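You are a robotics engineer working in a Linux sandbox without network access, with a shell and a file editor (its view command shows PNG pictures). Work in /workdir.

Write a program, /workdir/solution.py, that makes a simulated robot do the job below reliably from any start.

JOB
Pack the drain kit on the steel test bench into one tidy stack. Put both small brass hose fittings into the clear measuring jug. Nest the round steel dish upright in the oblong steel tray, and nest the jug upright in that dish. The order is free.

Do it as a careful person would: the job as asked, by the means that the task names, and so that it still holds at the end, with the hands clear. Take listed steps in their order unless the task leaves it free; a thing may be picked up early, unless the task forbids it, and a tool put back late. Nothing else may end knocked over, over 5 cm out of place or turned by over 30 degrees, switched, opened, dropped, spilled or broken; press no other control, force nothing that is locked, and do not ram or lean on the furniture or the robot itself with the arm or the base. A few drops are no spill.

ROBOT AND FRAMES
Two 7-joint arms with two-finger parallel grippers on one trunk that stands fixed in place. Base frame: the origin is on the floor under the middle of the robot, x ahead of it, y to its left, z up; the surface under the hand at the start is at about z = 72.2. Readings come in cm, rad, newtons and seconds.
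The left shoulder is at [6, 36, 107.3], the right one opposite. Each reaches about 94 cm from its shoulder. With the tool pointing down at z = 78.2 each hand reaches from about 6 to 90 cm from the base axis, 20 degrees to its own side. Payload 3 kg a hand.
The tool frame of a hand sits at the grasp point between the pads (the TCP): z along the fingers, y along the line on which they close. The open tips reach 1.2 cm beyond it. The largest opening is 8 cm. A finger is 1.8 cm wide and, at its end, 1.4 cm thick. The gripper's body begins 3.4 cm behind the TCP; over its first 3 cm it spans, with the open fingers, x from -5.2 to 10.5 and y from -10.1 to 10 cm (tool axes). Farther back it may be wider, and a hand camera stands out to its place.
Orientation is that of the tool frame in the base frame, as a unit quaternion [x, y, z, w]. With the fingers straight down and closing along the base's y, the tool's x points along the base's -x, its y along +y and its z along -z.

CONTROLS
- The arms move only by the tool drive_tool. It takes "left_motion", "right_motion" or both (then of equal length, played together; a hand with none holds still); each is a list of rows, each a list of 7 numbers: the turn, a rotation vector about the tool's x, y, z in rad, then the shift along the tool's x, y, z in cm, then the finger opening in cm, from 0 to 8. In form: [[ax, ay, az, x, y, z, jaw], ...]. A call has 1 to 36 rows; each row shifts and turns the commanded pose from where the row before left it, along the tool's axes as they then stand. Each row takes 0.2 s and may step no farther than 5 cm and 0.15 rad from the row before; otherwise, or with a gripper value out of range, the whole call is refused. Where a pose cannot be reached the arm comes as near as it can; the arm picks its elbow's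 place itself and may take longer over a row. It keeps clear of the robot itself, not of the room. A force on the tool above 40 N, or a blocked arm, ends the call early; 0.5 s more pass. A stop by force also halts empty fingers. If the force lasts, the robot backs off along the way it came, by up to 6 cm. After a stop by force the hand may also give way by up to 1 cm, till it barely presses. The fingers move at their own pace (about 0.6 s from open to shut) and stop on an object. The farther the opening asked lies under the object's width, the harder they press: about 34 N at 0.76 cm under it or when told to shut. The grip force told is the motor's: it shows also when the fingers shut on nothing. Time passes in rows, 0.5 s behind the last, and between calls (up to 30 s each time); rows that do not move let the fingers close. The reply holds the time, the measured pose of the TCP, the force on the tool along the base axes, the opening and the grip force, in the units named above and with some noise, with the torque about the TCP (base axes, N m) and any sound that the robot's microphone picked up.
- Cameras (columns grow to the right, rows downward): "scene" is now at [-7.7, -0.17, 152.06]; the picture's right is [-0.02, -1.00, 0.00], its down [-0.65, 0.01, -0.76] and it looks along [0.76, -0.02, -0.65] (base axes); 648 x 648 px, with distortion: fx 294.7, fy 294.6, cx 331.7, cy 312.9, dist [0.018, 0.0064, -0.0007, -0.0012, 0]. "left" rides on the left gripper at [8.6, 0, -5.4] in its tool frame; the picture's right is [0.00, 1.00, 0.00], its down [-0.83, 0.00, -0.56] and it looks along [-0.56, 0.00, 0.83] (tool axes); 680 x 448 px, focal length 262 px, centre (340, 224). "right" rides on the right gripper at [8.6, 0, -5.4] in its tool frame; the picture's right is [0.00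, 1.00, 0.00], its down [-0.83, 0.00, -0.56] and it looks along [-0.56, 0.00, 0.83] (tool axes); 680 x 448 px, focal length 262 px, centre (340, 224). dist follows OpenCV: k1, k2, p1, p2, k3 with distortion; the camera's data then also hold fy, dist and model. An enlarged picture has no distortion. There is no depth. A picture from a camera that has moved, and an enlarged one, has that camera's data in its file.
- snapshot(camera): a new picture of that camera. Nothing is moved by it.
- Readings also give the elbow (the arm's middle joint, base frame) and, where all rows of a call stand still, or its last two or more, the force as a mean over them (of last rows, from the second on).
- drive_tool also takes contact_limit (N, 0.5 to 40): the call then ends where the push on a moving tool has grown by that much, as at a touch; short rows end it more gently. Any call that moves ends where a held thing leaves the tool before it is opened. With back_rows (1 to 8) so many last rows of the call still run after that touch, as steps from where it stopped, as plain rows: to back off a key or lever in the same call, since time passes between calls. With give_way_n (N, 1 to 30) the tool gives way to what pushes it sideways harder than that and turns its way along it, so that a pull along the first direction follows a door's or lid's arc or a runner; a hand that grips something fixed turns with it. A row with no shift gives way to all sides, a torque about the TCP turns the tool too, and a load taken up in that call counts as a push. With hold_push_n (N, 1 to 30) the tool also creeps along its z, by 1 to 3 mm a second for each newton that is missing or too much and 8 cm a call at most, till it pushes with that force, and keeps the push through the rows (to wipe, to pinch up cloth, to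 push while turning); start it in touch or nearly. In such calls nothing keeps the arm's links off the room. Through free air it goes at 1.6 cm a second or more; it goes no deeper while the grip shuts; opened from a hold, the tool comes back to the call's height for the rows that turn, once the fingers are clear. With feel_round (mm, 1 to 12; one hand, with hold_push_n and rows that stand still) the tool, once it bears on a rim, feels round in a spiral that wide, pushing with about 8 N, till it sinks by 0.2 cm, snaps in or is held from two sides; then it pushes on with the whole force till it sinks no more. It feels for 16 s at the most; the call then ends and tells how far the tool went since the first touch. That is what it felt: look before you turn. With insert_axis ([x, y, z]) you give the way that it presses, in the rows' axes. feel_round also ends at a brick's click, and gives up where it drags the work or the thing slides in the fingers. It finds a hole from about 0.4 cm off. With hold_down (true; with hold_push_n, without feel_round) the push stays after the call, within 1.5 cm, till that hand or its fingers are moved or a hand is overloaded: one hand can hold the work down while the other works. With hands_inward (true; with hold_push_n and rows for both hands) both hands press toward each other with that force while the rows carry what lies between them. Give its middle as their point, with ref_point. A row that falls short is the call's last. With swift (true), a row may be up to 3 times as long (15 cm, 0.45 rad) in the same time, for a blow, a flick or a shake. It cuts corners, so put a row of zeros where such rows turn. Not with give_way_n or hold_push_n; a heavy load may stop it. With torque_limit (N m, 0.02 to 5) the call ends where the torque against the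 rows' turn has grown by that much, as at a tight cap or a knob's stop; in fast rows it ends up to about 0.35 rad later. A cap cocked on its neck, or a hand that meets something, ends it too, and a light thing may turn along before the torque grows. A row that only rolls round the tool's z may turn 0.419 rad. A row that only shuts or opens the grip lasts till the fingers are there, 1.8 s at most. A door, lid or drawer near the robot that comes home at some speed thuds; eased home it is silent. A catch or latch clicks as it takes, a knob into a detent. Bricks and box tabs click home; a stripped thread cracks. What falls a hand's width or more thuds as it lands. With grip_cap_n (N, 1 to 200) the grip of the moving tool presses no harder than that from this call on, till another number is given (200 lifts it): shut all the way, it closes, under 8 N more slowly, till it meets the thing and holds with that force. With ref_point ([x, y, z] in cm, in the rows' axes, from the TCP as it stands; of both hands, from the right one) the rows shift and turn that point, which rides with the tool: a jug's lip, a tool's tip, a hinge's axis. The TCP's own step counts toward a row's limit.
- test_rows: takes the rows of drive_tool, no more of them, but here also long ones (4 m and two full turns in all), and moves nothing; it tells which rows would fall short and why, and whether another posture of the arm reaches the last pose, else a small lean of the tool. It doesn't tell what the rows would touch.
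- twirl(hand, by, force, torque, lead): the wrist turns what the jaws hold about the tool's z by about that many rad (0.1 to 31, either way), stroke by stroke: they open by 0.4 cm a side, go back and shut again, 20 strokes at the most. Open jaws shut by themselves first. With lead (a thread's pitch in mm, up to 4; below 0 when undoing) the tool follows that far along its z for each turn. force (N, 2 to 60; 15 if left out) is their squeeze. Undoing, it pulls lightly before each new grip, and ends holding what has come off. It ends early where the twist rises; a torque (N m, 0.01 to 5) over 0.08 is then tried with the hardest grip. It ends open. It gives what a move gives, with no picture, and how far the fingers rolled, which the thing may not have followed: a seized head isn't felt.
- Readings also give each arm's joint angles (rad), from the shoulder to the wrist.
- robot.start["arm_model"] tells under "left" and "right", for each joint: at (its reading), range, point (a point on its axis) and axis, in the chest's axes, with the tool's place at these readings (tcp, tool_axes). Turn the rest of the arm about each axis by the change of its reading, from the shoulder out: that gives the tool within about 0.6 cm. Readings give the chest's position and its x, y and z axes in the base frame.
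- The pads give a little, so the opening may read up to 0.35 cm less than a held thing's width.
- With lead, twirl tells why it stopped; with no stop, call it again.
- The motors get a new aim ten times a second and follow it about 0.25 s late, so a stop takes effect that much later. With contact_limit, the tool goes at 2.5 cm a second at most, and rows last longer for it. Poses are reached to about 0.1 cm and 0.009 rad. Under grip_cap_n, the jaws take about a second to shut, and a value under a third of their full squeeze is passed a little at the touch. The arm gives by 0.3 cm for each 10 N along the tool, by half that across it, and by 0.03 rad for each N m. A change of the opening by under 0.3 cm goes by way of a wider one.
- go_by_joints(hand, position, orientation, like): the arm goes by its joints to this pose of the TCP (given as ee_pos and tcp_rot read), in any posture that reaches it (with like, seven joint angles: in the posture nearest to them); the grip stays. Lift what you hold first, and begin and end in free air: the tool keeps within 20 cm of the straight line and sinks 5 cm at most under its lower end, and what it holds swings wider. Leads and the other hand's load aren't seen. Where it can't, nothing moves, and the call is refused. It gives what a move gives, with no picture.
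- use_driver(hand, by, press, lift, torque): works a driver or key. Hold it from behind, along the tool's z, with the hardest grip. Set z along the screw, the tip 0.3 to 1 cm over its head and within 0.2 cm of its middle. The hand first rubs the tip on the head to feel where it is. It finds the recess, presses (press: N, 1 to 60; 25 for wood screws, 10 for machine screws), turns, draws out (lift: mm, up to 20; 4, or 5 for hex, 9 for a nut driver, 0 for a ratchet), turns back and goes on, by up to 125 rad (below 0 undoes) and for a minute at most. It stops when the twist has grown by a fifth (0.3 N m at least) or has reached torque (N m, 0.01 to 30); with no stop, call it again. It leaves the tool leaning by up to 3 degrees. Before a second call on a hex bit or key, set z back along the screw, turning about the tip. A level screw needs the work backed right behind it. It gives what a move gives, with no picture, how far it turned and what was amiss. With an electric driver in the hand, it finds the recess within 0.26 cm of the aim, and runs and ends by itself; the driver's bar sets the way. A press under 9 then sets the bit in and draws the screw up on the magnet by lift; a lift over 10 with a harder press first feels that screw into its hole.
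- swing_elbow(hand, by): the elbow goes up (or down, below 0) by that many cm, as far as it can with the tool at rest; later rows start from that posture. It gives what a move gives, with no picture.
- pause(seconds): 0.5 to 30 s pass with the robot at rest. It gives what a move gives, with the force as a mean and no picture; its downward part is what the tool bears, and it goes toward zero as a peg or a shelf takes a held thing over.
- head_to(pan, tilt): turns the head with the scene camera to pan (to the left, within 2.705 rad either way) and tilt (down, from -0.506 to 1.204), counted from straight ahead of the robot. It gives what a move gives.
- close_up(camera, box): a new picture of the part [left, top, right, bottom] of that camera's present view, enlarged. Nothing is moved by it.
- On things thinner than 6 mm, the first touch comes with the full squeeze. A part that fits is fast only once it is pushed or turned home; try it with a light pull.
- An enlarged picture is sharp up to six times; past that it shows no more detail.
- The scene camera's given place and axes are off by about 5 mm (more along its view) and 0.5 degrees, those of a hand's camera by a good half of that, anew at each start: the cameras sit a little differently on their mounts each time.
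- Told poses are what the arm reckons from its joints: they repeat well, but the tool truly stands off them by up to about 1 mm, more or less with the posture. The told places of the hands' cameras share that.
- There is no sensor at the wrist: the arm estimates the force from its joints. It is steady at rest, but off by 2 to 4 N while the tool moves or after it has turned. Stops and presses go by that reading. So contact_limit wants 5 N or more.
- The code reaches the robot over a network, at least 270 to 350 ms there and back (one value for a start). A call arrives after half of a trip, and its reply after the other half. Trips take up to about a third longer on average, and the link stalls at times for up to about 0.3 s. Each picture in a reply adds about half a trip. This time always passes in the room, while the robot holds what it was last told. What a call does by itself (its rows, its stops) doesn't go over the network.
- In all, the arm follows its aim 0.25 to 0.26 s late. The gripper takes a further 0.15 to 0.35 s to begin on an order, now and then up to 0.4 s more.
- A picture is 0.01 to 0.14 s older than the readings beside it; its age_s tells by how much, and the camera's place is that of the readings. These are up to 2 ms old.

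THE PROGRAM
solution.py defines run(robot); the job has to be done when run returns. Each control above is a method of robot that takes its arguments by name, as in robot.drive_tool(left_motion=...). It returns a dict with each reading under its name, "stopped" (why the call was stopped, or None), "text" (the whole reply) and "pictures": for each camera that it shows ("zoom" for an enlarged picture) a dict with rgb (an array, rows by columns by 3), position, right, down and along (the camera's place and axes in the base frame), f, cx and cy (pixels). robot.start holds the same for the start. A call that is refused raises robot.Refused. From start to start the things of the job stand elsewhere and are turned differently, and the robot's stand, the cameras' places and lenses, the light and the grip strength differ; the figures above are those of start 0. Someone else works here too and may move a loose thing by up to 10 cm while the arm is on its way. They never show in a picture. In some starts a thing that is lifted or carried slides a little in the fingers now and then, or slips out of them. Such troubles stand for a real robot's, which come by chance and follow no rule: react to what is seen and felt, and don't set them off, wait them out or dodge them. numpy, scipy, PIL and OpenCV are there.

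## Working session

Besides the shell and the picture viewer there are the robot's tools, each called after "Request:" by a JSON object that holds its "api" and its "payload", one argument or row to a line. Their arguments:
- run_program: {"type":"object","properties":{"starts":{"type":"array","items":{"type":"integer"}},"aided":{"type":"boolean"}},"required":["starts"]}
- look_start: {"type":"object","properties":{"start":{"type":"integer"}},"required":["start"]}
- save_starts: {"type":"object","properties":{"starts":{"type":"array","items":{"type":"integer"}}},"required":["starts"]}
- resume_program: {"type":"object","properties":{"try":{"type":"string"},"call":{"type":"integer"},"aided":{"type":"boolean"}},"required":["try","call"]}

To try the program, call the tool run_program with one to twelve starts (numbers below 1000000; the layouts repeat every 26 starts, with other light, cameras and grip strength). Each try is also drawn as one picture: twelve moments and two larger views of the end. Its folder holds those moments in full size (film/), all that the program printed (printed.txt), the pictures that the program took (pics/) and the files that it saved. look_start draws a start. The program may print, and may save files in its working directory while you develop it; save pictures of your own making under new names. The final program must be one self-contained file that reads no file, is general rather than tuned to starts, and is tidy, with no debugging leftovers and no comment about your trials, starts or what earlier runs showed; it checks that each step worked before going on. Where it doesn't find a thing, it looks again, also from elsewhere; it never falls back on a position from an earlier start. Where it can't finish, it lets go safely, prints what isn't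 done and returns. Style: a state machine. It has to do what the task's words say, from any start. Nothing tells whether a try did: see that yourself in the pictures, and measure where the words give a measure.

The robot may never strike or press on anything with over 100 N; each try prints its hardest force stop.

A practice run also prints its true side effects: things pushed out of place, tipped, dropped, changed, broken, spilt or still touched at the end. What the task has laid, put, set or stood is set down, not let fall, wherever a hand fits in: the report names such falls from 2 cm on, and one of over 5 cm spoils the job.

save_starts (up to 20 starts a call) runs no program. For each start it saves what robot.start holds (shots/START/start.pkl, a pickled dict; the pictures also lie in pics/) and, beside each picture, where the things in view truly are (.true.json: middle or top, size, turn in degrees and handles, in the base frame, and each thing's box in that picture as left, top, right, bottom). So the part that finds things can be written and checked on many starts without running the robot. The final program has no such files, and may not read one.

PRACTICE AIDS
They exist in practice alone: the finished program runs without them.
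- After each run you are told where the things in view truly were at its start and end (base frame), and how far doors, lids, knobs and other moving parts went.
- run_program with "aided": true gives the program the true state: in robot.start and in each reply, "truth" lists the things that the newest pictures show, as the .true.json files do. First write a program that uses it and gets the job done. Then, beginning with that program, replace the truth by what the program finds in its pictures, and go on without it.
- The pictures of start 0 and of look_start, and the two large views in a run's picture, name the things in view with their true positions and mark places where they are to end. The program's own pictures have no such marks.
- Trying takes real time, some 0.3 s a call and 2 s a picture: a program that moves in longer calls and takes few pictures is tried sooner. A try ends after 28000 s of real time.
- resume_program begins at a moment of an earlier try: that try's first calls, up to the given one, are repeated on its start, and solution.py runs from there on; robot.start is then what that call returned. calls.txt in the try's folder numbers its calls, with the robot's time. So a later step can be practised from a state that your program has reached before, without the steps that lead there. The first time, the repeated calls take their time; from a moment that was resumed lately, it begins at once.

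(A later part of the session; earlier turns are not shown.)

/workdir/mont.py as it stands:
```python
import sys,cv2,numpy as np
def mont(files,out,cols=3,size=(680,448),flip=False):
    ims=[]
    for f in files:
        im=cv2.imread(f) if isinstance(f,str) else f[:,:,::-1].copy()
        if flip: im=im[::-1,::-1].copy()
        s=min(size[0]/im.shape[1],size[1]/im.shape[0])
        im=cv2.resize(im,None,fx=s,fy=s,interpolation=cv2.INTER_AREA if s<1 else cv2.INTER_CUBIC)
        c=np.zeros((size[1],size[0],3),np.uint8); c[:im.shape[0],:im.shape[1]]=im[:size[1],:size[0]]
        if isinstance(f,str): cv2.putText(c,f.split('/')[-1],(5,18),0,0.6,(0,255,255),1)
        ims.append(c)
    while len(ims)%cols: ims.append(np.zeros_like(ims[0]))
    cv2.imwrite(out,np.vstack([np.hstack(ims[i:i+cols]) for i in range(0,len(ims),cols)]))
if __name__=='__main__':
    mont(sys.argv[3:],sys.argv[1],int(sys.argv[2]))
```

```bash
cd /workdir && cat parts/6_room.py parts/7_scene.py
```

```text
# ---------------------------------------------------------------- planning

@dataclass(eq=False)
class Thing:
    name: str
    shape: Shape
    pose: Pose = None

    @property
    def skin(self):
        return self.pose @ self.shape.skin

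    @property
    def seat(self):
        return Pose(self.pose @ [0, 0, self.shape.seat], turn("z", self.pose.yaw))


@dataclass
class Plan(Grip):
    """A grip with the arm that makes it, the pose from which it goes in, and the joint angles there."""
    arm: Arm
    hover: Pose
    angles: np.ndarray


def hand_clearance(grip, points):
    """The least distance from some points to all the space that the hand takes on its way in along its z."""
    boxes = hand_boxes(grip.jaw)
    boxes[:, 0, 2] -= 25
    local = grip.tool.inverse() @ points
    local = local[(np.abs(local[:, :2]) < 13).all(axis=1) & (local[:, 2] < 4)]
    outside = np.maximum(boxes[:, None, 0] - local, local - boxes[:, None, 1])
    return length(np.maximum(outside, 0)).min(initial=2.5)


class Room:
    """The space over the bench, for a hand that has to go right up to some things and to keep away from the others."""
    HOVER, MARGIN, HEADROOM = 14, 3, 2.0
    LOW, CELLS = np.array([-40, -160]), (220, 320)
    HAND = np.vstack([filled(box, 2.5) for box in hand_boxes(6.0)])

    def __init__(self, bench, clutter, near=(), others=(), unsure=()):
        """Routes give the unsure things a wide berth: they may have been moved since they were seen."""
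        self.bench = bench
        self.near = np.vstack([NO_POINTS, *(thing.skin for thing in near)])
        tall = clutter[:, 2] > BENCH_Z + 3.5
        solid, self.vague = np.vstack([bench @ BENCH.skin, clutter[~tall], *(thing.skin for thing in others)]), clutter[tall]
        self.firm = np.vstack([solid, bench @ BENCH.walls])
        self.tree = KDTree(self.firm)
        berths = [Pose(thing.pose.p) @ ring(radius, thing.shape.height)
                  for thing in unsure for radius in np.arange(2, thing.shape.reach + 8, 3)]
        points = np.vstack([solid, self.vague, self.near, *berths])
        tops = np.full(self.CELLS, BENCH_Z + 1)
        np.maximum.at(tops, self.cell(points), points[:, 2])
        span = np.arange(-self.MARGIN, self.MARGIN + 1)
        self.tops = ndimage.grey_dilation(tops, footprint=np.hypot(span, span[:, None]) <= self.MARGIN)

    def cell(self, points):
        return tuple(np.clip(np.round(points[:, :2] - self.LOW).astype(int), 0, np.subtract(self.CELLS, 1)).T)

    def lift_needed(self, points):
        return max(0.0, (self.tops[self.cell(points)] + self.HEADROOM - points[:, 2]).max())

    def drawn_back(self, tool, at_least=HOVER):
        """The tool drawn back along its z until no part of the hand is under or close beside anything."""
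        return next((pose for pose in map(tool.backed, range(at_least, 30, 2))
                     if self.lift_needed(pose @ self.HAND) < self.HEADROOM), tool.backed(30))

    def crowding(self, grip, load):
        gap = hand_clearance(grip, self.firm)
        if len(load):
            gap = min(gap, self.tree.query(grip.tool @ load)[0].min() - 0.5)
        if gap < 0.35 or lowest_point(grip.tool, grip.jaw) < BENCH_Z + 0.3 or hand_clearance(grip, self.near) < 0.25:
            return np.inf
        return 2 * (2.5 - gap) ** 2 + max(0, 2 - hand_clearance(grip, self.vague)) ** 2

    def cheapest(self, arm, grips, load=NO_POINTS, bound=np.inf):
        """The least awkward of some grips that the arm can make; load holds points in the tool frame."""
        grips = sorted((grip for grip in grips if length(grip.tool.p - arm.chain.shoulder) < 96), key=lambda grip: grip.cost)
        best = None
        for first in range(0, len(grips), 72):
            batch = [replace(grip, cost=grip.cost + self.crowding(grip, load))
                     for grip in grips[first:first + 72] if grip.cost < bound]
            batch = [grip for grip in batch if grip.cost < bound]
            if not batch:
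                continue
            hovers = [self.drawn_back(grip.tool) for grip in batch]
            down, strain_down = arm.chain.postures([grip.tool for grip in batch])
            up, strain_up = arm.chain.solve(hovers, down)
            joints = arm.chain.forward(down)[0]
            gap = self.tree.query(np.linspace(joints[:, 3], joints[:, 5], 6))[0].min(axis=0)
            costs = [grip.cost for grip in batch] + np.maximum(strain_down, strain_up) + (np.maximum(0, 11 - gap) / 2) ** 2
            costs[(gap < 7) | (np.abs(up - down).max(axis=1) > 1.3)] = np.inf
            k = costs.argmin()
            if costs[k] < bound:
                best, bound = Plan(batch[k].tool, batch[k].jaw, costs[k], arm, hovers[k], up[k]), costs[k]
        return best

    def route(self, arm, goal, angles, pace, load=NO_POINTS, upright=None):
        """Waypoints for a low, clear way to a place straight above the goal, where the joints are near the given angles.

        load holds points, and upright a pose that has to stay level, both in the tool frame.
        """
        start, now, body = arm.pose, arm.reading("joint angles"), np.vstack([self.HAND, load])
        angles = arm.chain.solve([goal], angles[None])[0][0]
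        shares = np.linspace(0, 1, 3 + int(max(length(goal.p - start.p), 20 * np.abs(angles - now).max()) / pace))
        seeds = now + np.outer(shares, angles - now)
        frames = [Pose(R=R) for R in arm.chain.forward(seeds)[3]]
        if upright:
            frames = [(frame @ upright).levelled() @ upright.inverse() for frame in frames]
        routes = []
        for bulge in lattice((0, -8, 8), (0, -10, 10), [0]) @ self.bench.R.T:
            poses = [Pose(start.p + share * (goal.p - start.p) + np.sin(np.pi * share) * bulge, frame.R)
                     for share, frame in zip(shares, frames)]
            poses[0], poses[-1] = start, goal
            z = ndimage.maximum_filter1d([pose.p[2] + self.lift_needed(pose @ body) for pose in poses], 3)
            z = np.minimum(np.maximum.accumulate(z), np.maximum.accumulate(z[::-1])[::-1])
            poses = [pose.shifted((level - pose.p[2]) * UP) for pose, level in zip(poses, z)]
            inward = (self.bench.inverse() @ [pose.p for pose in poses])[:, 0]
            astray = 10 * max(0, inward.max() - max(inward[0], inward[-1], 30)) + bool(len(load)) * max(0, 5 - inward.min())
            routes.append((z.max() + 0.5 * length(bulge) + astray, poses))
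        routes.sort(key=lambda entry: entry[0])
        return next((poses for _, poses in routes if np.isfinite(arm.chain.solve(poses, seeds)[1]).all()), routes[0][1])

    def free_spots(self, radius):
        """Places on the bench with room around them for a thing of that radius."""
        spots = self.bench @ lattice(np.arange(max(6, radius), 35, 2.5), np.arange(-40, BENCH.half_width - 10, 2.5), [0])
        taken = KDTree(np.vstack([self.firm, self.vague])[:, :2])
        return spots[taken.query(spots[:, :2])[0] > radius + 2.5]


# ---------------------------------------------------------------- keeping track of the things

def on_bench(pose):
    return pose.tilt < 5 and pose.height < 1.0


def apart(one, other):
    return length((one.p - other.p)[:2])


class Scene:
    """What is known of the bench and the things on it, and the looking that keeps it up to date."""
    FITTING_WIDTH = 2.4

    def __init__(self, link, arms):
        self.link, self.arms = link, arms
        self.bench, self.clutter = None, NO_POINTS
        self.tray, self.dish, self.jug = Thing("tray", TRAY), Thing("dish", DISH), Thing("jug", JUG)
        self.vessels, self.loose_fittings = [self.jug, self.dish, self.tray], []

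    def room(self, near=(), without=(), unsure=()):
        others = [thing for thing in self.vessels + self.loose_fittings if thing.pose and thing not in (*near, *without)]
        return Room(self.bench, self.clutter, near, others, unsure)

    def view(self, picture, camera):
        """A picture with the robot's own arms masked out."""
        solids = [[arm.pose @ corners(box) for box in finger_boxes(arm.gap)] if arm.side == camera else arm.solids()
                  for arm in self.arms]
        return View(picture).without(*solids[0], *solids[1])

    def snapshot(self, camera):
        return self.view(self.link.call("snapshot", camera=camera)["pictures"][camera], camera)

    def close_up(self, arm, thing, margin=2.5):
        box = arm.box_around(np.vstack([thing.skin + offset for offset in ring(margin, 0, 6)]))
        if box is None:
            return self.snapshot(arm.side)
        return self.view(self.link.call("close_up", camera=arm.side, box=box)["pictures"]["zoom"], arm.side)

    def uncovered(self, view, thing):
        """The view without the motor and without the vessels that may stand in or over this one."""
        above = self.vessels[:self.vessels.index(thing)]
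        return view.without(*BENCH.motor_at(self.bench), *(other.skin for other in above if other.pose))

    def find_bench(self, views):
        guess = search(BENCH, views, Chart(standing((0, 0)), (-20, -140), (160, 160), 1.0), 1, 1.0)[0]
        return self.settle_bench(guess, views)

    def settle_bench(self, guess, views):
        """Refines the bench's pose; tells whether the pictures bear it out."""
        matches = {slide: fit(BENCH, guess @ Pose([0, slide, 0]), views, (2, 3, 0.1, 0.1, 0.1, 2), (2.5, 1.5, 1, 0.7))
                   for slide in (-8, -4, 0, 4, 8)}
        best = matches[max(matches, key=lambda slide: matches[slide].share - 0.005 * abs(slide))]
        self.bench = standing(best.pose.p, best.pose.yaw)
        return best.share > BENCH.good_share

    def expected(self, thing):
        """Where a vessel is likely to be: where it was, and for a dish at the tray also slipped in at either side."""
        if thing.pose is None:
            return []
        if thing is self.dish and self.tray.pose and apart(thing.pose, self.tray.pose) < 5:
            slipped = [self.tray.pose @ Pose([1.8 * side, 0, 1.35], turn("y", -14 * side)) for side in (1, -1)]
            return [thing.pose, self.tray.seat, *slipped]
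        return [thing.pose]

    def match(self, thing, view, guesses):
        """The best fit from any of these guesses; what nearly stands on the bench is taken to stand there."""
        best = max((fit(thing.shape, guess, [view], ON_BENCH if on_bench(guess) and thing is not self.dish else LOOSE)
                    for guess in guesses), key=lambda match: match.score)
        if on_bench(best.pose):
            best = fit(thing.shape, standing(best.pose.p, best.pose.yaw), [view])
            best.pose = standing(best.pose.p, best.pose.yaw)
        return best

    def search_near(self, thing, view, distance):
        heights = {0.0} if on_bench(thing.pose) else {0.0, min(thing.pose.height, 4.0)}
        half = np.full(2, distance + thing.shape.reach)
        return [pose for height in heights
                for pose in search(thing.shape, [view], Chart(standing(thing.pose.p, 0, height), -half, half, 0.3), 3, 0.4)]

    def confirm(self, arm, thing, afresh=False):
        """Looks closely where a vessel should be; tells whether it is there, and takes over its pose if so."""
        view = self.uncovered(self.close_up(arm, thing), thing)
        match = self.match(thing, view, self.expected(thing) + (self.search_near(thing, view, 3) if afresh else []))
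        found = match.share > thing.shape.good_share and match.seen > 0.2
        if found:
            thing.pose = match.pose
        return found

    def pick_out(self, thing, candidates):
        """Has the arms look closely at their likeliest candidates for a vessel until one holds up."""
        known = thing.pose
        for arm, match in sorted(candidates, key=lambda candidate: -candidate[1].score)[:3]:
            thing.pose = match.pose
            if self.confirm(arm, thing, afresh=True):
                return
        thing.pose = known
        raise Mishap(f"the {thing.name} is not to be seen")

    def look(self, arm, thing):
        if thing in self.loose_fittings:
            self.look_at_fitting(arm, thing)
        elif not self.confirm(arm, thing):
            view = self.uncovered(self.snapshot(arm.side), thing)
            self.pick_out(thing, [(arm, self.match(thing, view, [guess])) for guess in self.search_near(thing, view, 14)])

    def look_in_hand(self, arm, thing, hold):
        """Finds how a vessel hangs in the fingers; hold is the tool's pose in the vessel's frame, so far as known."""
        thing.pose = arm.pose @ hold.inverse()
        view = self.close_up(arm, thing)
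        matches = [fit(thing.shape, arm.pose @ thing.shape.sagging(hold, share).inverse(), [view], IN_HAND,
                       (0.8, 0.5, 0.3, 0.2, 0.12), hold.p) for share in (0, 1)]
        best = max(matches, key=lambda match: match.share)
        if best.share < 0.7 * thing.shape.good_share:
            raise Mishap(f"the {thing.name} does not hang in the hand as it should")
        thing.pose = best.pose

    def perch_for(self, arm, hold):
        """The tool pose that sets the held dish level on the middle of the tray, both measured in one picture."""
        self.dish.pose = arm.pose @ hold.inverse()
        view, reaches = self.snapshot(arm.side), (0.6, 0.4, 0.25, 0.15, 0.1)
        dish = fit(DISH, self.dish.pose, [view], IN_HAND, reaches, hold.p)
        self.dish.pose = dish.pose
        tray = fit(TRAY, self.tray.pose, [view.without(self.dish.skin)], LEVEL, reaches)
        if dish.share < DISH.good_share or tray.share < TRAY.good_share:
            raise Mishap("the dish and the tray do not show well enough together")
        return Pose(tray.pose.p + TRAY.seat * UP, dish.pose.levelled().R) @ dish.pose.inverse() @ arm.pose

    def brass(self, view, chart):
        """The places of patches that are wide enough for a fitting and lie outside the jug, widest first."""
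        inside = JUG.foot_radius + 2 * self.jug.pose.height
        spots = sorted(brass_spots(view, chart, self.bench), key=lambda spot: -spot[1])
        return [Pose(place) for place, width in spots
                if width > self.FITTING_WIDTH and apart(Pose(place), self.jug.pose) > inside]

    def look_at_fitting(self, arm, fitting):
        others = [other for other in self.loose_fittings if other is not fitting]
        spots = [spot for spot in self.brass(self.snapshot(arm.side), Chart(standing(fitting.pose.p), (-15, -15), (15, 15), 0.12))
                 if all(apart(spot, other.pose) > 2.5 for other in others)]
        if not spots:
            raise Mishap("a fitting is no longer where it was")
        fitting.pose = standing(min(spots, key=lambda spot: apart(spot, fitting.pose)).p, fitting.pose.yaw)
        view, chart = self.close_up(arm, fitting), Chart(standing(fitting.pose.p), (-3.5, -3.5), (3.5, 3.5), 0.08)
        match, shape = max(((fit(shape, guess, [view], reaches=(0.3, 0.2, 0.12)), shape) for shape in (UNION, NIPPLE)
                            for guess in search(shape, [view], chart, 2, 0.15)), key=lambda entry: entry[0].score)
        if match.score > shape.good_share and apart(match.pose, fitting.pose) < 1.2:
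            fitting.shape, fitting.pose = shape, standing(match.pose.p, match.pose.yaw)

    def brass_in_jug(self, arm):
        """The area of brass that shows on the jug's floor."""
        chart = Chart(Pose(self.jug.pose.p), (-6, -6), (6, 6), 0.1)
        brass = ndimage.binary_opening(brass_cells(self.snapshot(arm.side), chart, self.bench, 2.0)[0], iterations=2)
        return (brass & (length(chart.points - self.jug.pose.p) < 6)).sum() * chart.cell ** 2

    def survey(self, overview):
        """Finds everything anew with both hands' cameras; overview is a picture from the head."""
        views = {arm: self.snapshot(arm.side) for arm in self.arms}
        if not self.settle_bench(self.bench, list(views.values())):
            self.bench = None
            raise Mishap("the bench is not where it seemed to be")
        chart = Chart(self.bench, (-8, -84), (65, 84), 0.4)
        for thing in self.vessels:
            clear = {arm: self.uncovered(view, thing) for arm, view in views.items()}
            guesses = self.expected(thing) + search(thing.shape, clear.values(), chart, 4)
            self.pick_out(thing, [max(((arm, self.match(thing, view, [guess])) for arm, view in clear.items()),
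                                      key=lambda candidate: candidate[1].score) for guess in guesses])
        chart = Chart(self.bench, (-2, -BENCH.half_width), (BENCH.depth, BENCH.half_width), 0.15)
        self.loose_fittings = []
        for view in views.values():
            for spot in self.brass(view, chart):
                if all(apart(spot, fitting.pose) > 3 for fitting in self.loose_fittings):
                    self.loose_fittings.append(Thing("fitting", UNION, standing(spot.p)))
        clutter = find_clutter([view.without(*BENCH.motor_at(self.bench)) for view in (*views.values(), overview)], self.bench)
        known = np.vstack([self.bench @ BENCH.skin, *(thing.skin for thing in self.vessels + self.loose_fittings)])
        self.clutter = clutter[KDTree(known).query(clutter)[0] > 2]
```

```bash
cd /workdir && cat parts/8_job.py debug.py dev.py
```

```text
# ---------------------------------------------------------------- the job

class Job:
    """A state machine: each state does one step, checks it, and returns the state that comes next."""
    LOOKOUTS = ((4, 45, -3), (12, 56, 10), (2, 30, -18))
    MOST_MISHAPS, MOST_STEPS = 12, 160
    EASY = 8.0

    def __init__(self, robot):
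        self.link = Link(robot)
        self.arms = [Arm(self.link, side) for side in ("left", "right")]
        self.scene = Scene(self.link, self.arms)
        self.overview = None           # a picture of the bench from the head
        self.thing = None              # what is being moved
        self.receiver = None           # what it goes into; None sets it aside on the bench
        self.keep_from = None          # the place from which a thing that is set aside has to keep away
        self.plan = None               # the grip that is under way, to take the thing or to let it go
        self.hold = None               # the tool's pose in the thing's frame, while it is held
        self.failed = []               # tool poses that came to nothing
        self.packed, self.brass_area = 0, 0.0
        self.surveys = self.mishaps = 0

    def run(self):
        state, history = self.first_look, []
        for _ in range(self.MOST_STEPS):
            history.append(state)
            try:
                if history[-6:] == 6 * [state]:
                    raise Mishap("it does not settle")
                state = state()
            except Mishap as mishap:
                print(f"{state.__name__}: {mishap}")
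                self.mishaps += 1
                state = self.recover
            if state is None or self.mishaps > self.MOST_MISHAPS:
                break
        self.wind_up()

    # ---- what is left to do

    @property
    def arm(self):
        return self.plan.arm

    @property
    def has_fitting(self):
        return isinstance(self.thing.shape, Fitting)

    @staticmethod
    def nested(thing, receiver, off_centre):
        return bool(thing.pose and receiver.pose and thing.pose.tilt < 6 and apart(thing.pose, receiver.pose) < off_centre
                    and abs(thing.pose.height - receiver.seat.height) < 1.2)

    @property
    def dish_done(self):
        return self.nested(self.scene.dish, self.scene.tray, 2.5)

    @property
    def jug_done(self):
        return self.nested(self.scene.jug, self.scene.dish, 2.0)

    # ---- planning

    def shunned(self, tool):
        return 3 * sum(length(tool.p - old.p) < 1.5 and length(tool.rotvec_to(old)) < 0.2 for old in self.failed)

    def plan_release(self, arm, thing, receiver, hold, staying=False):
        """The best way to let go of a thing that is held so; staying prefers the way that it is turned now."""
        scene, fitting = self.scene, isinstance(thing.shape, Fitting)
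        holds = [grip.tool for grip in thing.shape.grips[2:7]] if fitting and receiver else [hold]
        under = [other for other in scene.vessels if receiver and other is not thing and apart(other.pose, receiver.pose) < 5]
        room = scene.room(near=under, without=[thing])
        grips = []
        for place, cost in [(receiver.seat, 0)] if receiver else self.spare_places(room, thing):
            for yaw in range(-180, 180, 15 if receiver else 45):
                for held in holds:
                    tool = Pose(place.p) @ spun(heading(arm.pose.R[:, 1]) - heading(held.R[:, 1]) + yaw) @ held
                    crosswise = (receiver is scene.tray) * ((tool.p - place.p) @ place.R[:, 0] / DISH.radius) ** 2
                    turning = staying * min(1.5, 3 * length(arm.pose.rotvec_to(tool)))
                    leaning = fitting * ((180 - tool.tilt) / 15) ** 2 * bool(receiver)
                    grips.append(Grip(tool, thing.shape.let_go, cost + 2 * crosswise + turning + leaning))
        return room.cheapest(arm, grips, NO_POINTS if fitting and receiver else hold.inverse() @ thing.shape.skin)

    def spare_places(self, room, thing):
        """Free places on the bench, the cheaper the nearer they are to the thing and to both shoulders."""
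        places = []
        for spot in room.free_spots(min(thing.shape.reach, DISH.radius)):
            stretch = max(length(spot - arm.chain.shoulder) for arm in self.arms)
            cost = (apart(Pose(spot), thing.pose) / 20 + max(0, stretch - 78) / 3
                    + max(0, 30 - apart(Pose(spot), self.keep_from)) / 2)
            places.append((Pose(spot), cost))
        return sorted(places, key=lambda place: place[1])[:30]

    def plan_pick(self, thing, receiver, arms, without=(), staying=False):
        """The best grip on a thing with which the same arm can go on to put it into the receiver."""
        room, shape, best = self.scene.room(near=[thing], without=without), thing.shape, None
        for arm in arms:
            grips, release = [], None
            for grip in shape.grips:
                if receiver and not (release and isinstance(shape, Fitting)):
                    release = self.plan_release(arm, thing, receiver, shape.sagging(grip.tool))
                    if release is None and isinstance(shape, Fitting):
                        break
                    if release is None:
                        continue
                for side, cost in shape.sides:
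                    tool = thing.pose @ spun(side) @ grip.tool
                    turning = staying * min(2.0, (length(arm.pose.rotvec_to(tool)) / 0.8) ** 2)
                    onward = release.cost if receiver else 0
                    grips.append(Grip(tool, grip.jaw, grip.cost + cost + onward + turning + self.shunned(tool)))
            best = room.cheapest(arm, grips, bound=best.cost if best else np.inf) or best
        return best

    def take_on(self, thing, receiver, plan, keep_from=None):
        self.thing, self.receiver, self.plan = thing, receiver, plan
        self.keep_from = keep_from or thing.pose
        print(f"the {plan.arm.side} hand takes the {thing.name} to the {receiver.name if receiver else 'side'}")
        return self.approach

    def work_out(self, things, receiver):
        """Takes on the easiest of some things, or first clears the way, or first hands it over to the other arm."""
        plans = [(self.plan_pick(thing, receiver, self.arms), thing) for thing in things]
        plan, thing = min(plans, key=lambda entry: entry[0].cost if entry[0] else np.inf)
        if plan is None or plan.cost > self.EASY:
            for blocker in (self.scene.jug, self.scene.dish):
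                if blocker is not thing and on_bench(blocker.pose) and apart(blocker.pose, thing.pose) < 27:
                    freed = self.plan_pick(thing, None, self.arms, without=[blocker])
                    aside = freed and (plan is None or freed.cost + 4 < plan.cost) and self.plan_pick(blocker, None, self.arms)
                    if aside:
                        return self.take_on(blocker, None, aside, keep_from=thing.pose)
        if plan:
            return self.take_on(thing, receiver, plan)
        hold = thing.shape.sagging(thing.shape.grips[0].tool)
        in_reach = receiver and any(self.plan_release(arm, thing, receiver, hold) for arm in self.arms)
        thing = thing if in_reach or not receiver or not on_bench(receiver.pose) else receiver
        plan = self.plan_pick(thing, None, self.arms)
        if plan is None:
            raise Mishap(f"no hand can get at the {thing.name}")
        return self.take_on(thing, None, plan)

    # ---- moves that several states share

    def travel(self, arm, goal, angles):
        """With an empty hand, over everything."""
        far = apart(arm.pose, goal) > 6
        room = self.scene.room(unsure=[thing for thing in self.scene.vessels if thing.pose and far])
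        arm.move(*room.route(arm, goal, angles, pace=3.0))
        if length(arm.pose.p - goal.p) > 0.5:
            arm.move(goal, **Arm.GENTLY)

    def park(self, arm):
        if length(arm.pose.p - arm.home.p) < 2:
            return
        if self.scene.bench and arm.pose.height < 33:
            self.travel(arm, arm.home, arm.chain.postures([arm.home])[0][0])
        else:
            arm.swing(arm.home)

    def check_hold(self):
        """Makes sure that the thing is still held, and finds how it hangs."""
        low, high = self.thing.shape.held_gap
        if not low < self.arm.gap < high:
            raise Mishap(f"the {self.thing.name} is not in the fingers")
        if self.has_fitting:
            self.thing.pose = self.arm.pose @ self.hold.inverse()
        else:
            self.scene.look_in_hand(self.arm, self.thing, self.hold)
            self.hold = self.thing.pose.inverse() @ self.arm.pose

    def let_go(self):
        arm = self.arm
        arm.set_jaw(min(8.0, max(self.thing.shape.let_go, arm.gap + 0.8)))
        self.hold = None
        arm.move(self.scene.room().drawn_back(arm.pose), step=1.5)

    # ---- states

    def first_look(self):
        views = {camera: self.scene.view(picture, camera) for camera, picture in self.link.readings["pictures"].items()}
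        self.overview = views["scene"]
        return self.survey if self.scene.find_bench(list(views.values())) else self.seek_bench

    def seek_bench(self):
        for arm in self.arms:
            self.park(arm)
        views = [self.scene.snapshot(arm.side) for arm in self.arms]
        for pan in (-0.5, 0.5, 0.0):
            self.link.call("head_to", pan=pan, tilt=0.75)
            views.append(self.scene.snapshot("scene"))
        self.overview = views[-1]
        self.scene.find_bench(views)
        return self.survey

    def survey(self):
        """Both hands look over the bench, each time from other places."""
        if self.scene.bench is None:
            return self.seek_bench
        inward, *along = self.LOOKOUTS[self.surveys % len(self.LOOKOUTS)]
        self.surveys += 1
        for arm in self.arms:
            self.park(arm)
        for arm, y in zip(self.arms, along):
            arm.swing(self.scene.bench @ Pose([inward, y, 38], pointing(0)))
        self.scene.survey(self.overview)
        return self.choose

    def choose(self):
        scene = self.scene
        if self.packed < 2 and scene.loose_fittings:
            return self.work_out(scene.loose_fittings, scene.jug)
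        if self.packed < 2 and self.mishaps < self.MOST_MISHAPS / 2:
            raise Mishap("a fitting is not to be seen")
        if not self.dish_done and apart(scene.jug.pose, scene.dish.pose) < DISH.radius:
            return self.work_out([scene.jug], None)
        if not self.dish_done:
            return self.work_out([scene.dish], scene.tray)
        if not self.jug_done:
            return self.work_out([scene.jug], scene.dish)
        return None

    def approach(self):
        """Goes over the thing, looks at it from close by, and plans the grip anew."""
        arm = self.arm
        for other in self.arms:
            if other is not arm:
                self.park(other)
        arm.jaw = self.plan.jaw
        self.travel(arm, self.plan.hover, self.plan.angles)
        self.scene.look(arm, self.thing)
        plan = self.plan_pick(self.thing, self.receiver, [arm], staying=True)
        if plan is None or plan.cost > max(self.EASY, self.plan.cost + 4):
            return self.choose
        self.plan = plan
        settled = length(plan.hover.p - arm.pose.p) < 5 and length(arm.pose.rotvec_to(plan.hover)) < 0.7
        return self.grasp if settled else self.approach

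    def grasp(self):
        arm, low, high = self.arm, *self.thing.shape.held_gap
        arm.jaw = self.plan.jaw
        self.failed.append(self.plan.tool)
        arm.move(self.plan.hover, **Arm.GENTLY)
        arm.move(self.plan.tool, **Arm.GENTLY)
        arm.set_jaw(0)
        if not low < arm.gap < high:
            raise Mishap(f"the fingers did not close on the {self.thing.name}")
        self.hold = self.thing.pose.inverse() @ arm.pose
        return self.lift

    def lift(self):
        arm = self.arm
        clear = self.scene.room(without=[self.thing]).drawn_back(arm.pose, 4) if self.has_fitting else arm.pose.shifted(4 * UP)
        arm.move(clear, step=1.0)
        self.check_hold()
        self.failed.pop()
        self.plan = self.plan_release(arm, self.thing, self.receiver, self.hold) or self.no_release()
        return self.carry

    def no_release(self):
        raise Mishap(f"the {self.thing.name} cannot be put there as it is held")

    def carry(self):
        """Takes the thing to just above where it goes, looks there, and comes back to this until both agree."""
        arm, thing, receiver = self.arm, self.thing, self.receiver
        far = apart(arm.pose, self.plan.tool) > 3
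        room = self.scene.room(without=[thing], unsure=[receiver] if receiver else [])
        arm.move(*room.route(arm, self.plan.tool, self.plan.angles, 1.8, self.hold.inverse() @ thing.shape.skin,
                             None if self.has_fitting else self.hold.inverse()), step=2.0)
        self.check_hold()
        if receiver:
            self.scene.look(arm, receiver)
        self.plan = self.plan_release(arm, thing, receiver, self.hold, staying=True) or self.no_release()
        if apart(arm.pose, self.plan.tool) > 1.0 or length(arm.pose.rotvec_to(self.plan.tool)) > 0.06:
            return self.carry
        if receiver is self.scene.jug:
            return self.drop_in
        return self.perch if receiver is self.scene.tray else self.set_down

    def drop_in(self):
        """No hand fits into the jug: the fingers go as deep into it as they can."""
        arm, scene = self.arm, self.scene
        arm.move(Pose([*self.plan.tool.p[:2], arm.pose.p[2]], self.plan.tool.R), self.plan.tool, **Arm.GENTLY)
        self.check_hold()
        scene.loose_fittings.remove(self.thing)
        self.let_go()
        area = scene.brass_in_jug(arm)
        if area < 3:
            raise Mishap("the fitting does not show in the jug")
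        self.packed, self.brass_area = self.packed + 1, area
        return self.choose

    def perch(self):
        """The dish rests on the tray's long walls with little to spare, so it is centred just above them."""
        arm, scene = self.arm, self.scene
        goal = self.plan.tool
        for _ in range(4):
            arm.move(goal.shifted(2.0 * UP), **Arm.GENTLY)
            goal = scene.perch_for(arm, self.hold)
            self.hold = scene.dish.pose.inverse() @ arm.pose
            if apart(arm.pose, goal) < 0.2 and length(arm.pose.rotvec_to(goal)) < 0.025:
                break
        else:
            raise Mishap("the dish does not come to rest over the tray")
        arm.move(goal.shifted(0.5 * UP), **Arm.GENTLY)
        arm.move(goal.shifted(0.05 * UP), **Arm.GENTLY)
        return self.release

    def set_down(self):
        self.arm.move(self.plan.tool.shifted(0.9 * UP), **Arm.GENTLY)
        self.arm.touch_down(1.8, 2.0)
        return self.release

    def release(self):
        self.thing.pose = self.arm.pose @ self.hold.inverse()
        self.let_go()
        self.scene.look(self.arm, self.thing)
        return self.choose

    def recover(self):
        """Sets aside what is still held, or draws the empty hand back and looks everything over."""
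        if self.plan is None:
            return self.survey
        arm, (low, high) = self.arm, self.thing.shape.held_gap
        if self.hold and low < arm.gap < high:
            if self.receiver:
                self.receiver, self.keep_from = None, self.receiver.pose
                self.plan = self.plan_release(arm, self.thing, None, self.hold) or self.no_release()
                return self.carry
            self.put_down_here()
        elif self.hold:
            self.thing.pose = (arm.pose @ self.hold.inverse()).levelled()
        plan, self.plan, self.hold = self.plan, None, None
        arm.set_jaw(max(plan.jaw, arm.gap))
        arm.move(self.scene.room().drawn_back(arm.pose, 4), step=1.5)
        return self.survey

    def put_down_here(self):
        """Lowers the held thing until it bears on something."""
        try:
            self.arm.move(self.arm.pose.shifted((1 - self.arm.pose.height) * UP), step=0.5, contact_limit=8)
        except Mishap:
            self.thing.pose = self.arm.pose @ self.hold.inverse()

    def wind_up(self):
        """Lets go safely, takes the hands away and tells what is not done."""
        try:
            if self.hold:
                self.put_down_here()
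                self.let_go()
            for arm in self.arms:
                self.park(arm)
        except Mishap as mishap:
            print(f"wind_up: {mishap}")
        left = [what for what, done in (("both fittings into the jug", self.packed == 2), ("the dish into the tray", self.dish_done),
                                        ("the jug into the dish", self.jug_done)) if not done]
        print("Not done: " + "; ".join(left) if left else "The drain kit is packed.")


def run(robot):
    Job(robot).run()


# ======== debug only
import time as _time, pickle as _pickle
np.set_printoptions(precision=2,suppress=True,linewidth=200)
_T={}; _N=[0]; _LOG=[]
def _fmt(p): return f"{p.p} y{p.yaw:.0f} t{p.tilt:.1f}"
def _true(name):
    t=_T.get({'tray':'drip tray','dish':'steel parts dish','jug':'jug'}.get(name,name))
    if not t: return None
    if name=='tray': return np.array(t['top'])-[0,0,0.4],t['yaw'],0
    if name=='dish': return np.array(t['centre'])-[0,0,2.1],t['yaw'],t['tilt']
    return np.array(t['top'])-[0,0,0.4],t['yaw'],_T.get('measuring jug',{}).get('tilt')
def _err(thing,pose=None):
    pose=pose or thing.pose
    if thing.name=='fitting':
        c=[_T[k] for k in _T if k.startswith('brass')]
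        if not c: return ''
        t=min(c,key=lambda t:length(np.array(t['centre'])[:2]-pose.p[:2]))
        return f"{t['name'][11:]} err {pose.p[:2]-t['centre'][:2]} dyaw {(pose.yaw-t['yaw'])%60-30:.0f} tilt {t['tilt']}"
    t=_true(thing.name)
    if t is None: return ''
    p=pose@[0,0,2.1]-[0,0,2.1] if thing.name=='dish' else pose.p
    return f"err {p-t[0]} truetilt {t[2]}"+(f" dyaw {wrap(pose.yaw-t[1]):.1f}" if thing.name!='dish' else '')
_call=Link.call
def _c(self,control,**a):
    _N[0]+=1
    r=_call(self,control,**a)
    for t in r.get('truth') or []: _T[t['name']]=t
    if r.get('pictures'):
        _LOG.append((_N[0],control,a,{k:v for k,v in self.readings.items() if k not in('pictures','text','arm_model')},{k:{kk:vv for kk,vv in p.items() if kk!='rgb'} for k,p in r['pictures'].items()}))
        _pickle.dump(_LOG,open('log.pkl','wb'))
    return r
Link.call=_c
def _wrap(cls,name,after):
    f=getattr(cls,name)
    def g(self,*a,**k):
        r=f(self,*a,**k); after(self,r,*a,**k); return r
    g.__name__=name; setattr(cls,name,g)
_fit=fit; _last=[]
def fit(*a,**k):
    m=_fit(*a,**k); _last.append((a[0],m)); del _last[:-40]; return m
def _best(shape,n): 
    m=max([m for s,m in _last[-n:] if s is shape or (isinstance(s,Fitting) and isinstance(shape,Fitting))],key=lambda m:m.score); return f"sh {m.share:.2f} seen {m.seen:.2f}"
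_wrap(Scene,'confirm',lambda s,r,arm,th,afresh=False: print(f"   #{_N[0]} confirm {th.name} {r} {_best(th.shape,1 if on_bench(th.pose) else 4)} {_fmt(th.pose)} {_err(th)}"))
_wrap(Scene,'look_in_hand',lambda s,r,arm,th,hold: print(f"   #{_N[0]} in hand {th.name} {_best(th.shape,2)} {_fmt(th.pose)} {_err(th)} gap {arm.gap}"))
_wrap(Scene,'look_at_fitting',lambda s,r,arm,th: print(f"   #{_N[0]} fitting {'U' if th.shape is UNION else 'N'} {_best(th.shape,4)} {th.pose.p[:2]} {_err(th)}"))
_wrap(Scene,'settle_bench',lambda s,r,g,v: print(f"   #{_N[0]} bench {_best(BENCH,5)} {_fmt(s.bench)}"))
_wrap(Scene,'brass_in_jug',lambda s,r,arm: print(f"   #{_N[0]} brass area {r:.1f}"))
_wrap(Scene,'survey',lambda s,r,o: print(f"   fittings {[(f.pose.p[:2],_err(f)) for f in s.loose_fittings]} clutter {len(s.clutter)}"))
def _perch(s,r,arm,hold):
    d,t=_last[-2][1],_last[-1][1]; rel=t.pose.inverse()@(d.pose@[0,0,2.1]); o=''
    if _true('tray') and _true('dish'):
        tt,dd=_true('tray'),_true('dish'); o=f"true {(dd[0]+[0,0,2.1]-tt[0])@turn('z',t.pose.yaw)} tilt {dd[2]}"
    print(f"   #{_N[0]} perch sh {d.share:.2f}/{t.share:.2f} seen {t.seen:.2f} rel {rel} tilt {d.pose.tilt:.1f} {o} cam {(t.pose.inverse()@(arm.pose@[8.6,0,-5.4]))} trayh {t.pose.height:.2f}")
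_wrap(Scene,'perch_for',_perch)
_td=Arm.touch_down
def _t(self,*a):
    F=[]; d=self.drive
    def dd(rows,**k): d(rows,**k); F.append(round(float(self.reading('mean force')[2]),1))
    self.drive=dd
    try: r=_td(self,*a)
    finally: del self.drive
    print(f"   touch {r} {F}"); return r
Arm.touch_down=_t
def _state(name):
    f=getattr(Job,name)
    def g(self):
        t=_time.process_time(); p=self.plan; o=''
        if p and name in('approach','grasp','carry','drop_in','perch','set_down'):
            o=f"{p.arm.side} cost {p.cost:.1f} {p.tool.p} lean {180-p.tool.tilt:.0f} yaw {heading(-p.tool.R[:,0]):.0f} jaw {p.jaw:.1f} j {p.angles}"
        elif p: o=f"gap {p.arm.gap} F {p.arm.reading('contact_force')} at {p.arm.pose.p} j {p.arm.reading('joint angles')}"
        print(f"#{_N[0]} t{self.link.readings['t']:.0f} {name} {o}")
        return f(self)
    g.__name__=name; setattr(Job,name,g)
for _n in 'first_look seek_bench survey choose approach grasp lift carry drop_in perch set_down release recover wind_up'.split():
    if hasattr(Job,_n): _state(_n)
import glob,json,pickle,sys,time
src=''.join(open(f).read() for f in sorted(glob.glob('/workdir/parts/[0-9]*.py')))
exec(compile(src,'sol','exec'),globals())
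from mont import mont
def load(i):
    s=pickle.load(open(f'/workdir/shots/{i}/start.pkl','rb')); th={}
    for c in ['scene','left','right']:
        for t in json.load(open(f'/workdir/shots/{i}/pics/000_{c}.true.json'))['things']: th.setdefault(t['name'],t)
    return s,th
def pic(f):
    if f.endswith('.pkl'): return pickle.load(open(f,'rb'))['pic']
    p=json.load(open(f[:-4]+'.json')); p['rgb']=cv2.imread(f)[:,:,::-1].copy(); return p
def over(view,items,s=2,flip=True,gain=1.3):
    im=cv2.resize(np.clip(view.rgb*gain*(0.6+0.4*view.usable[...,None]),0,255).astype(np.uint8),None,fx=s,fy=s,interpolation=cv2.INTER_CUBIC)
    cols=[(255,0,0),(0,255,0),(0,128,255),(255,255,0),(255,0,255),(0,255,255)]
    for i,(sh,po) in enumerate(items):
        P=po@sh.edges(po.inverse()@view.eye)[:,:3] if isinstance(sh,Shape) else po@sh
        for u,v in view.project(P):
            if abs(u)<5000 and abs(v)<5000: cv2.circle(im,(int(round((u+.5)*s-.5)),int(round((v+.5)*s-.5))),1,cols[i%6],-1)
    return im[::-1,::-1].copy() if flip else im
def save(im,f='v/a.png'): cv2.imwrite(f,im[:,:,::-1])
def true_poses(th):
    o={}
    t=th.get('drip tray'); 
    if t: o['tray']=standing(t['top'],t['yaw'])
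    t=th.get('steel parts dish')
    if t: o['dish']=standing(t['centre'],t['yaw'],t['centre'][2]-74.3)
    t=th.get('jug')
    if t: o['jug']=standing(t['top'],t['yaw'],t['top'][2]-72.6)
    return o
np.set_printoptions(precision=2,suppress=True,linewidth=200)
SS=[(65,-58.8),(70,-58.8),(70,-38.8),(40,-58.8),(70,-53.8),(60,-38.8),(60,-58.8),(65,-53.8),(60,-58.8),(65,-48.8),(65,-48.8),(65,-53.8),(65,-48.8),(65,-53.8),(70,-53.8),(70,-58.8),(80.5,11.5),(60,-53.8),(65,-58.8),(65,-58.8),(70,-58.8),(60,-48.8),(70,-53.8),(50,-48.8),(70,-53.8),(65,-48.8)]
def true_bench(i):
    i%=26; return standing(SS[i],45 if i==16 else 0)@Pose([-14.1,24.8,0])
class FakeLink:
    def __init__(s,r): s.readings=r
def masked(p,r,cam):
    arms=[Arm(FakeLink(r),h) for h in('left','right')]
    sol=[]
    for a in arms: sol+= [a.pose@corners(b) for b in finger_boxes(a.gap)] if a.side==cam else a.solids()
    return View(p).without(*sol)
def survey(i):
    d=pickle.load(open(glob.glob(f'/workdir/runs/0[12][019]_start{i}/survey.pkl')[0],'rb')); s,th=load(i)
    V={k:masked(x['pic'],x['r'],k) for k,x in d.items()}
    for c in('left','right','scene'): V['0'+c]=masked(s['pictures'][c],s,c)
    return V,th
def runlog(run):
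    return {e[0]:e for e in pickle.load(open(f'/workdir/runs/{run}/log.pkl','rb'))}
def logged(run,n,L=None):
    """view, arm, truth of picture call n"""
    L=L or runlog(run); _,control,a,r,pics=L[n]; k=list(pics)[0]
    f=glob.glob(f'/workdir/runs/{run}/pics/{n:03d}_*.png')[0]
    p=dict(pics[k]); p['rgb']=cv2.imread(f)[:,:,::-1].copy()
    s,_=load(0); rr={**s,**r}; arms={h:Arm(FakeLink(rr),h) for h in('left','right')}
    cam=a['camera']; sol=[]
    for x in arms.values(): sol+= [x.pose@corners(b) for b in finger_boxes(x.gap)] if x.side==cam else x.solids()
    return View(p).without(*sol),arms.get(cam),{t['name']:t for t in r.get('truth',[])}
```

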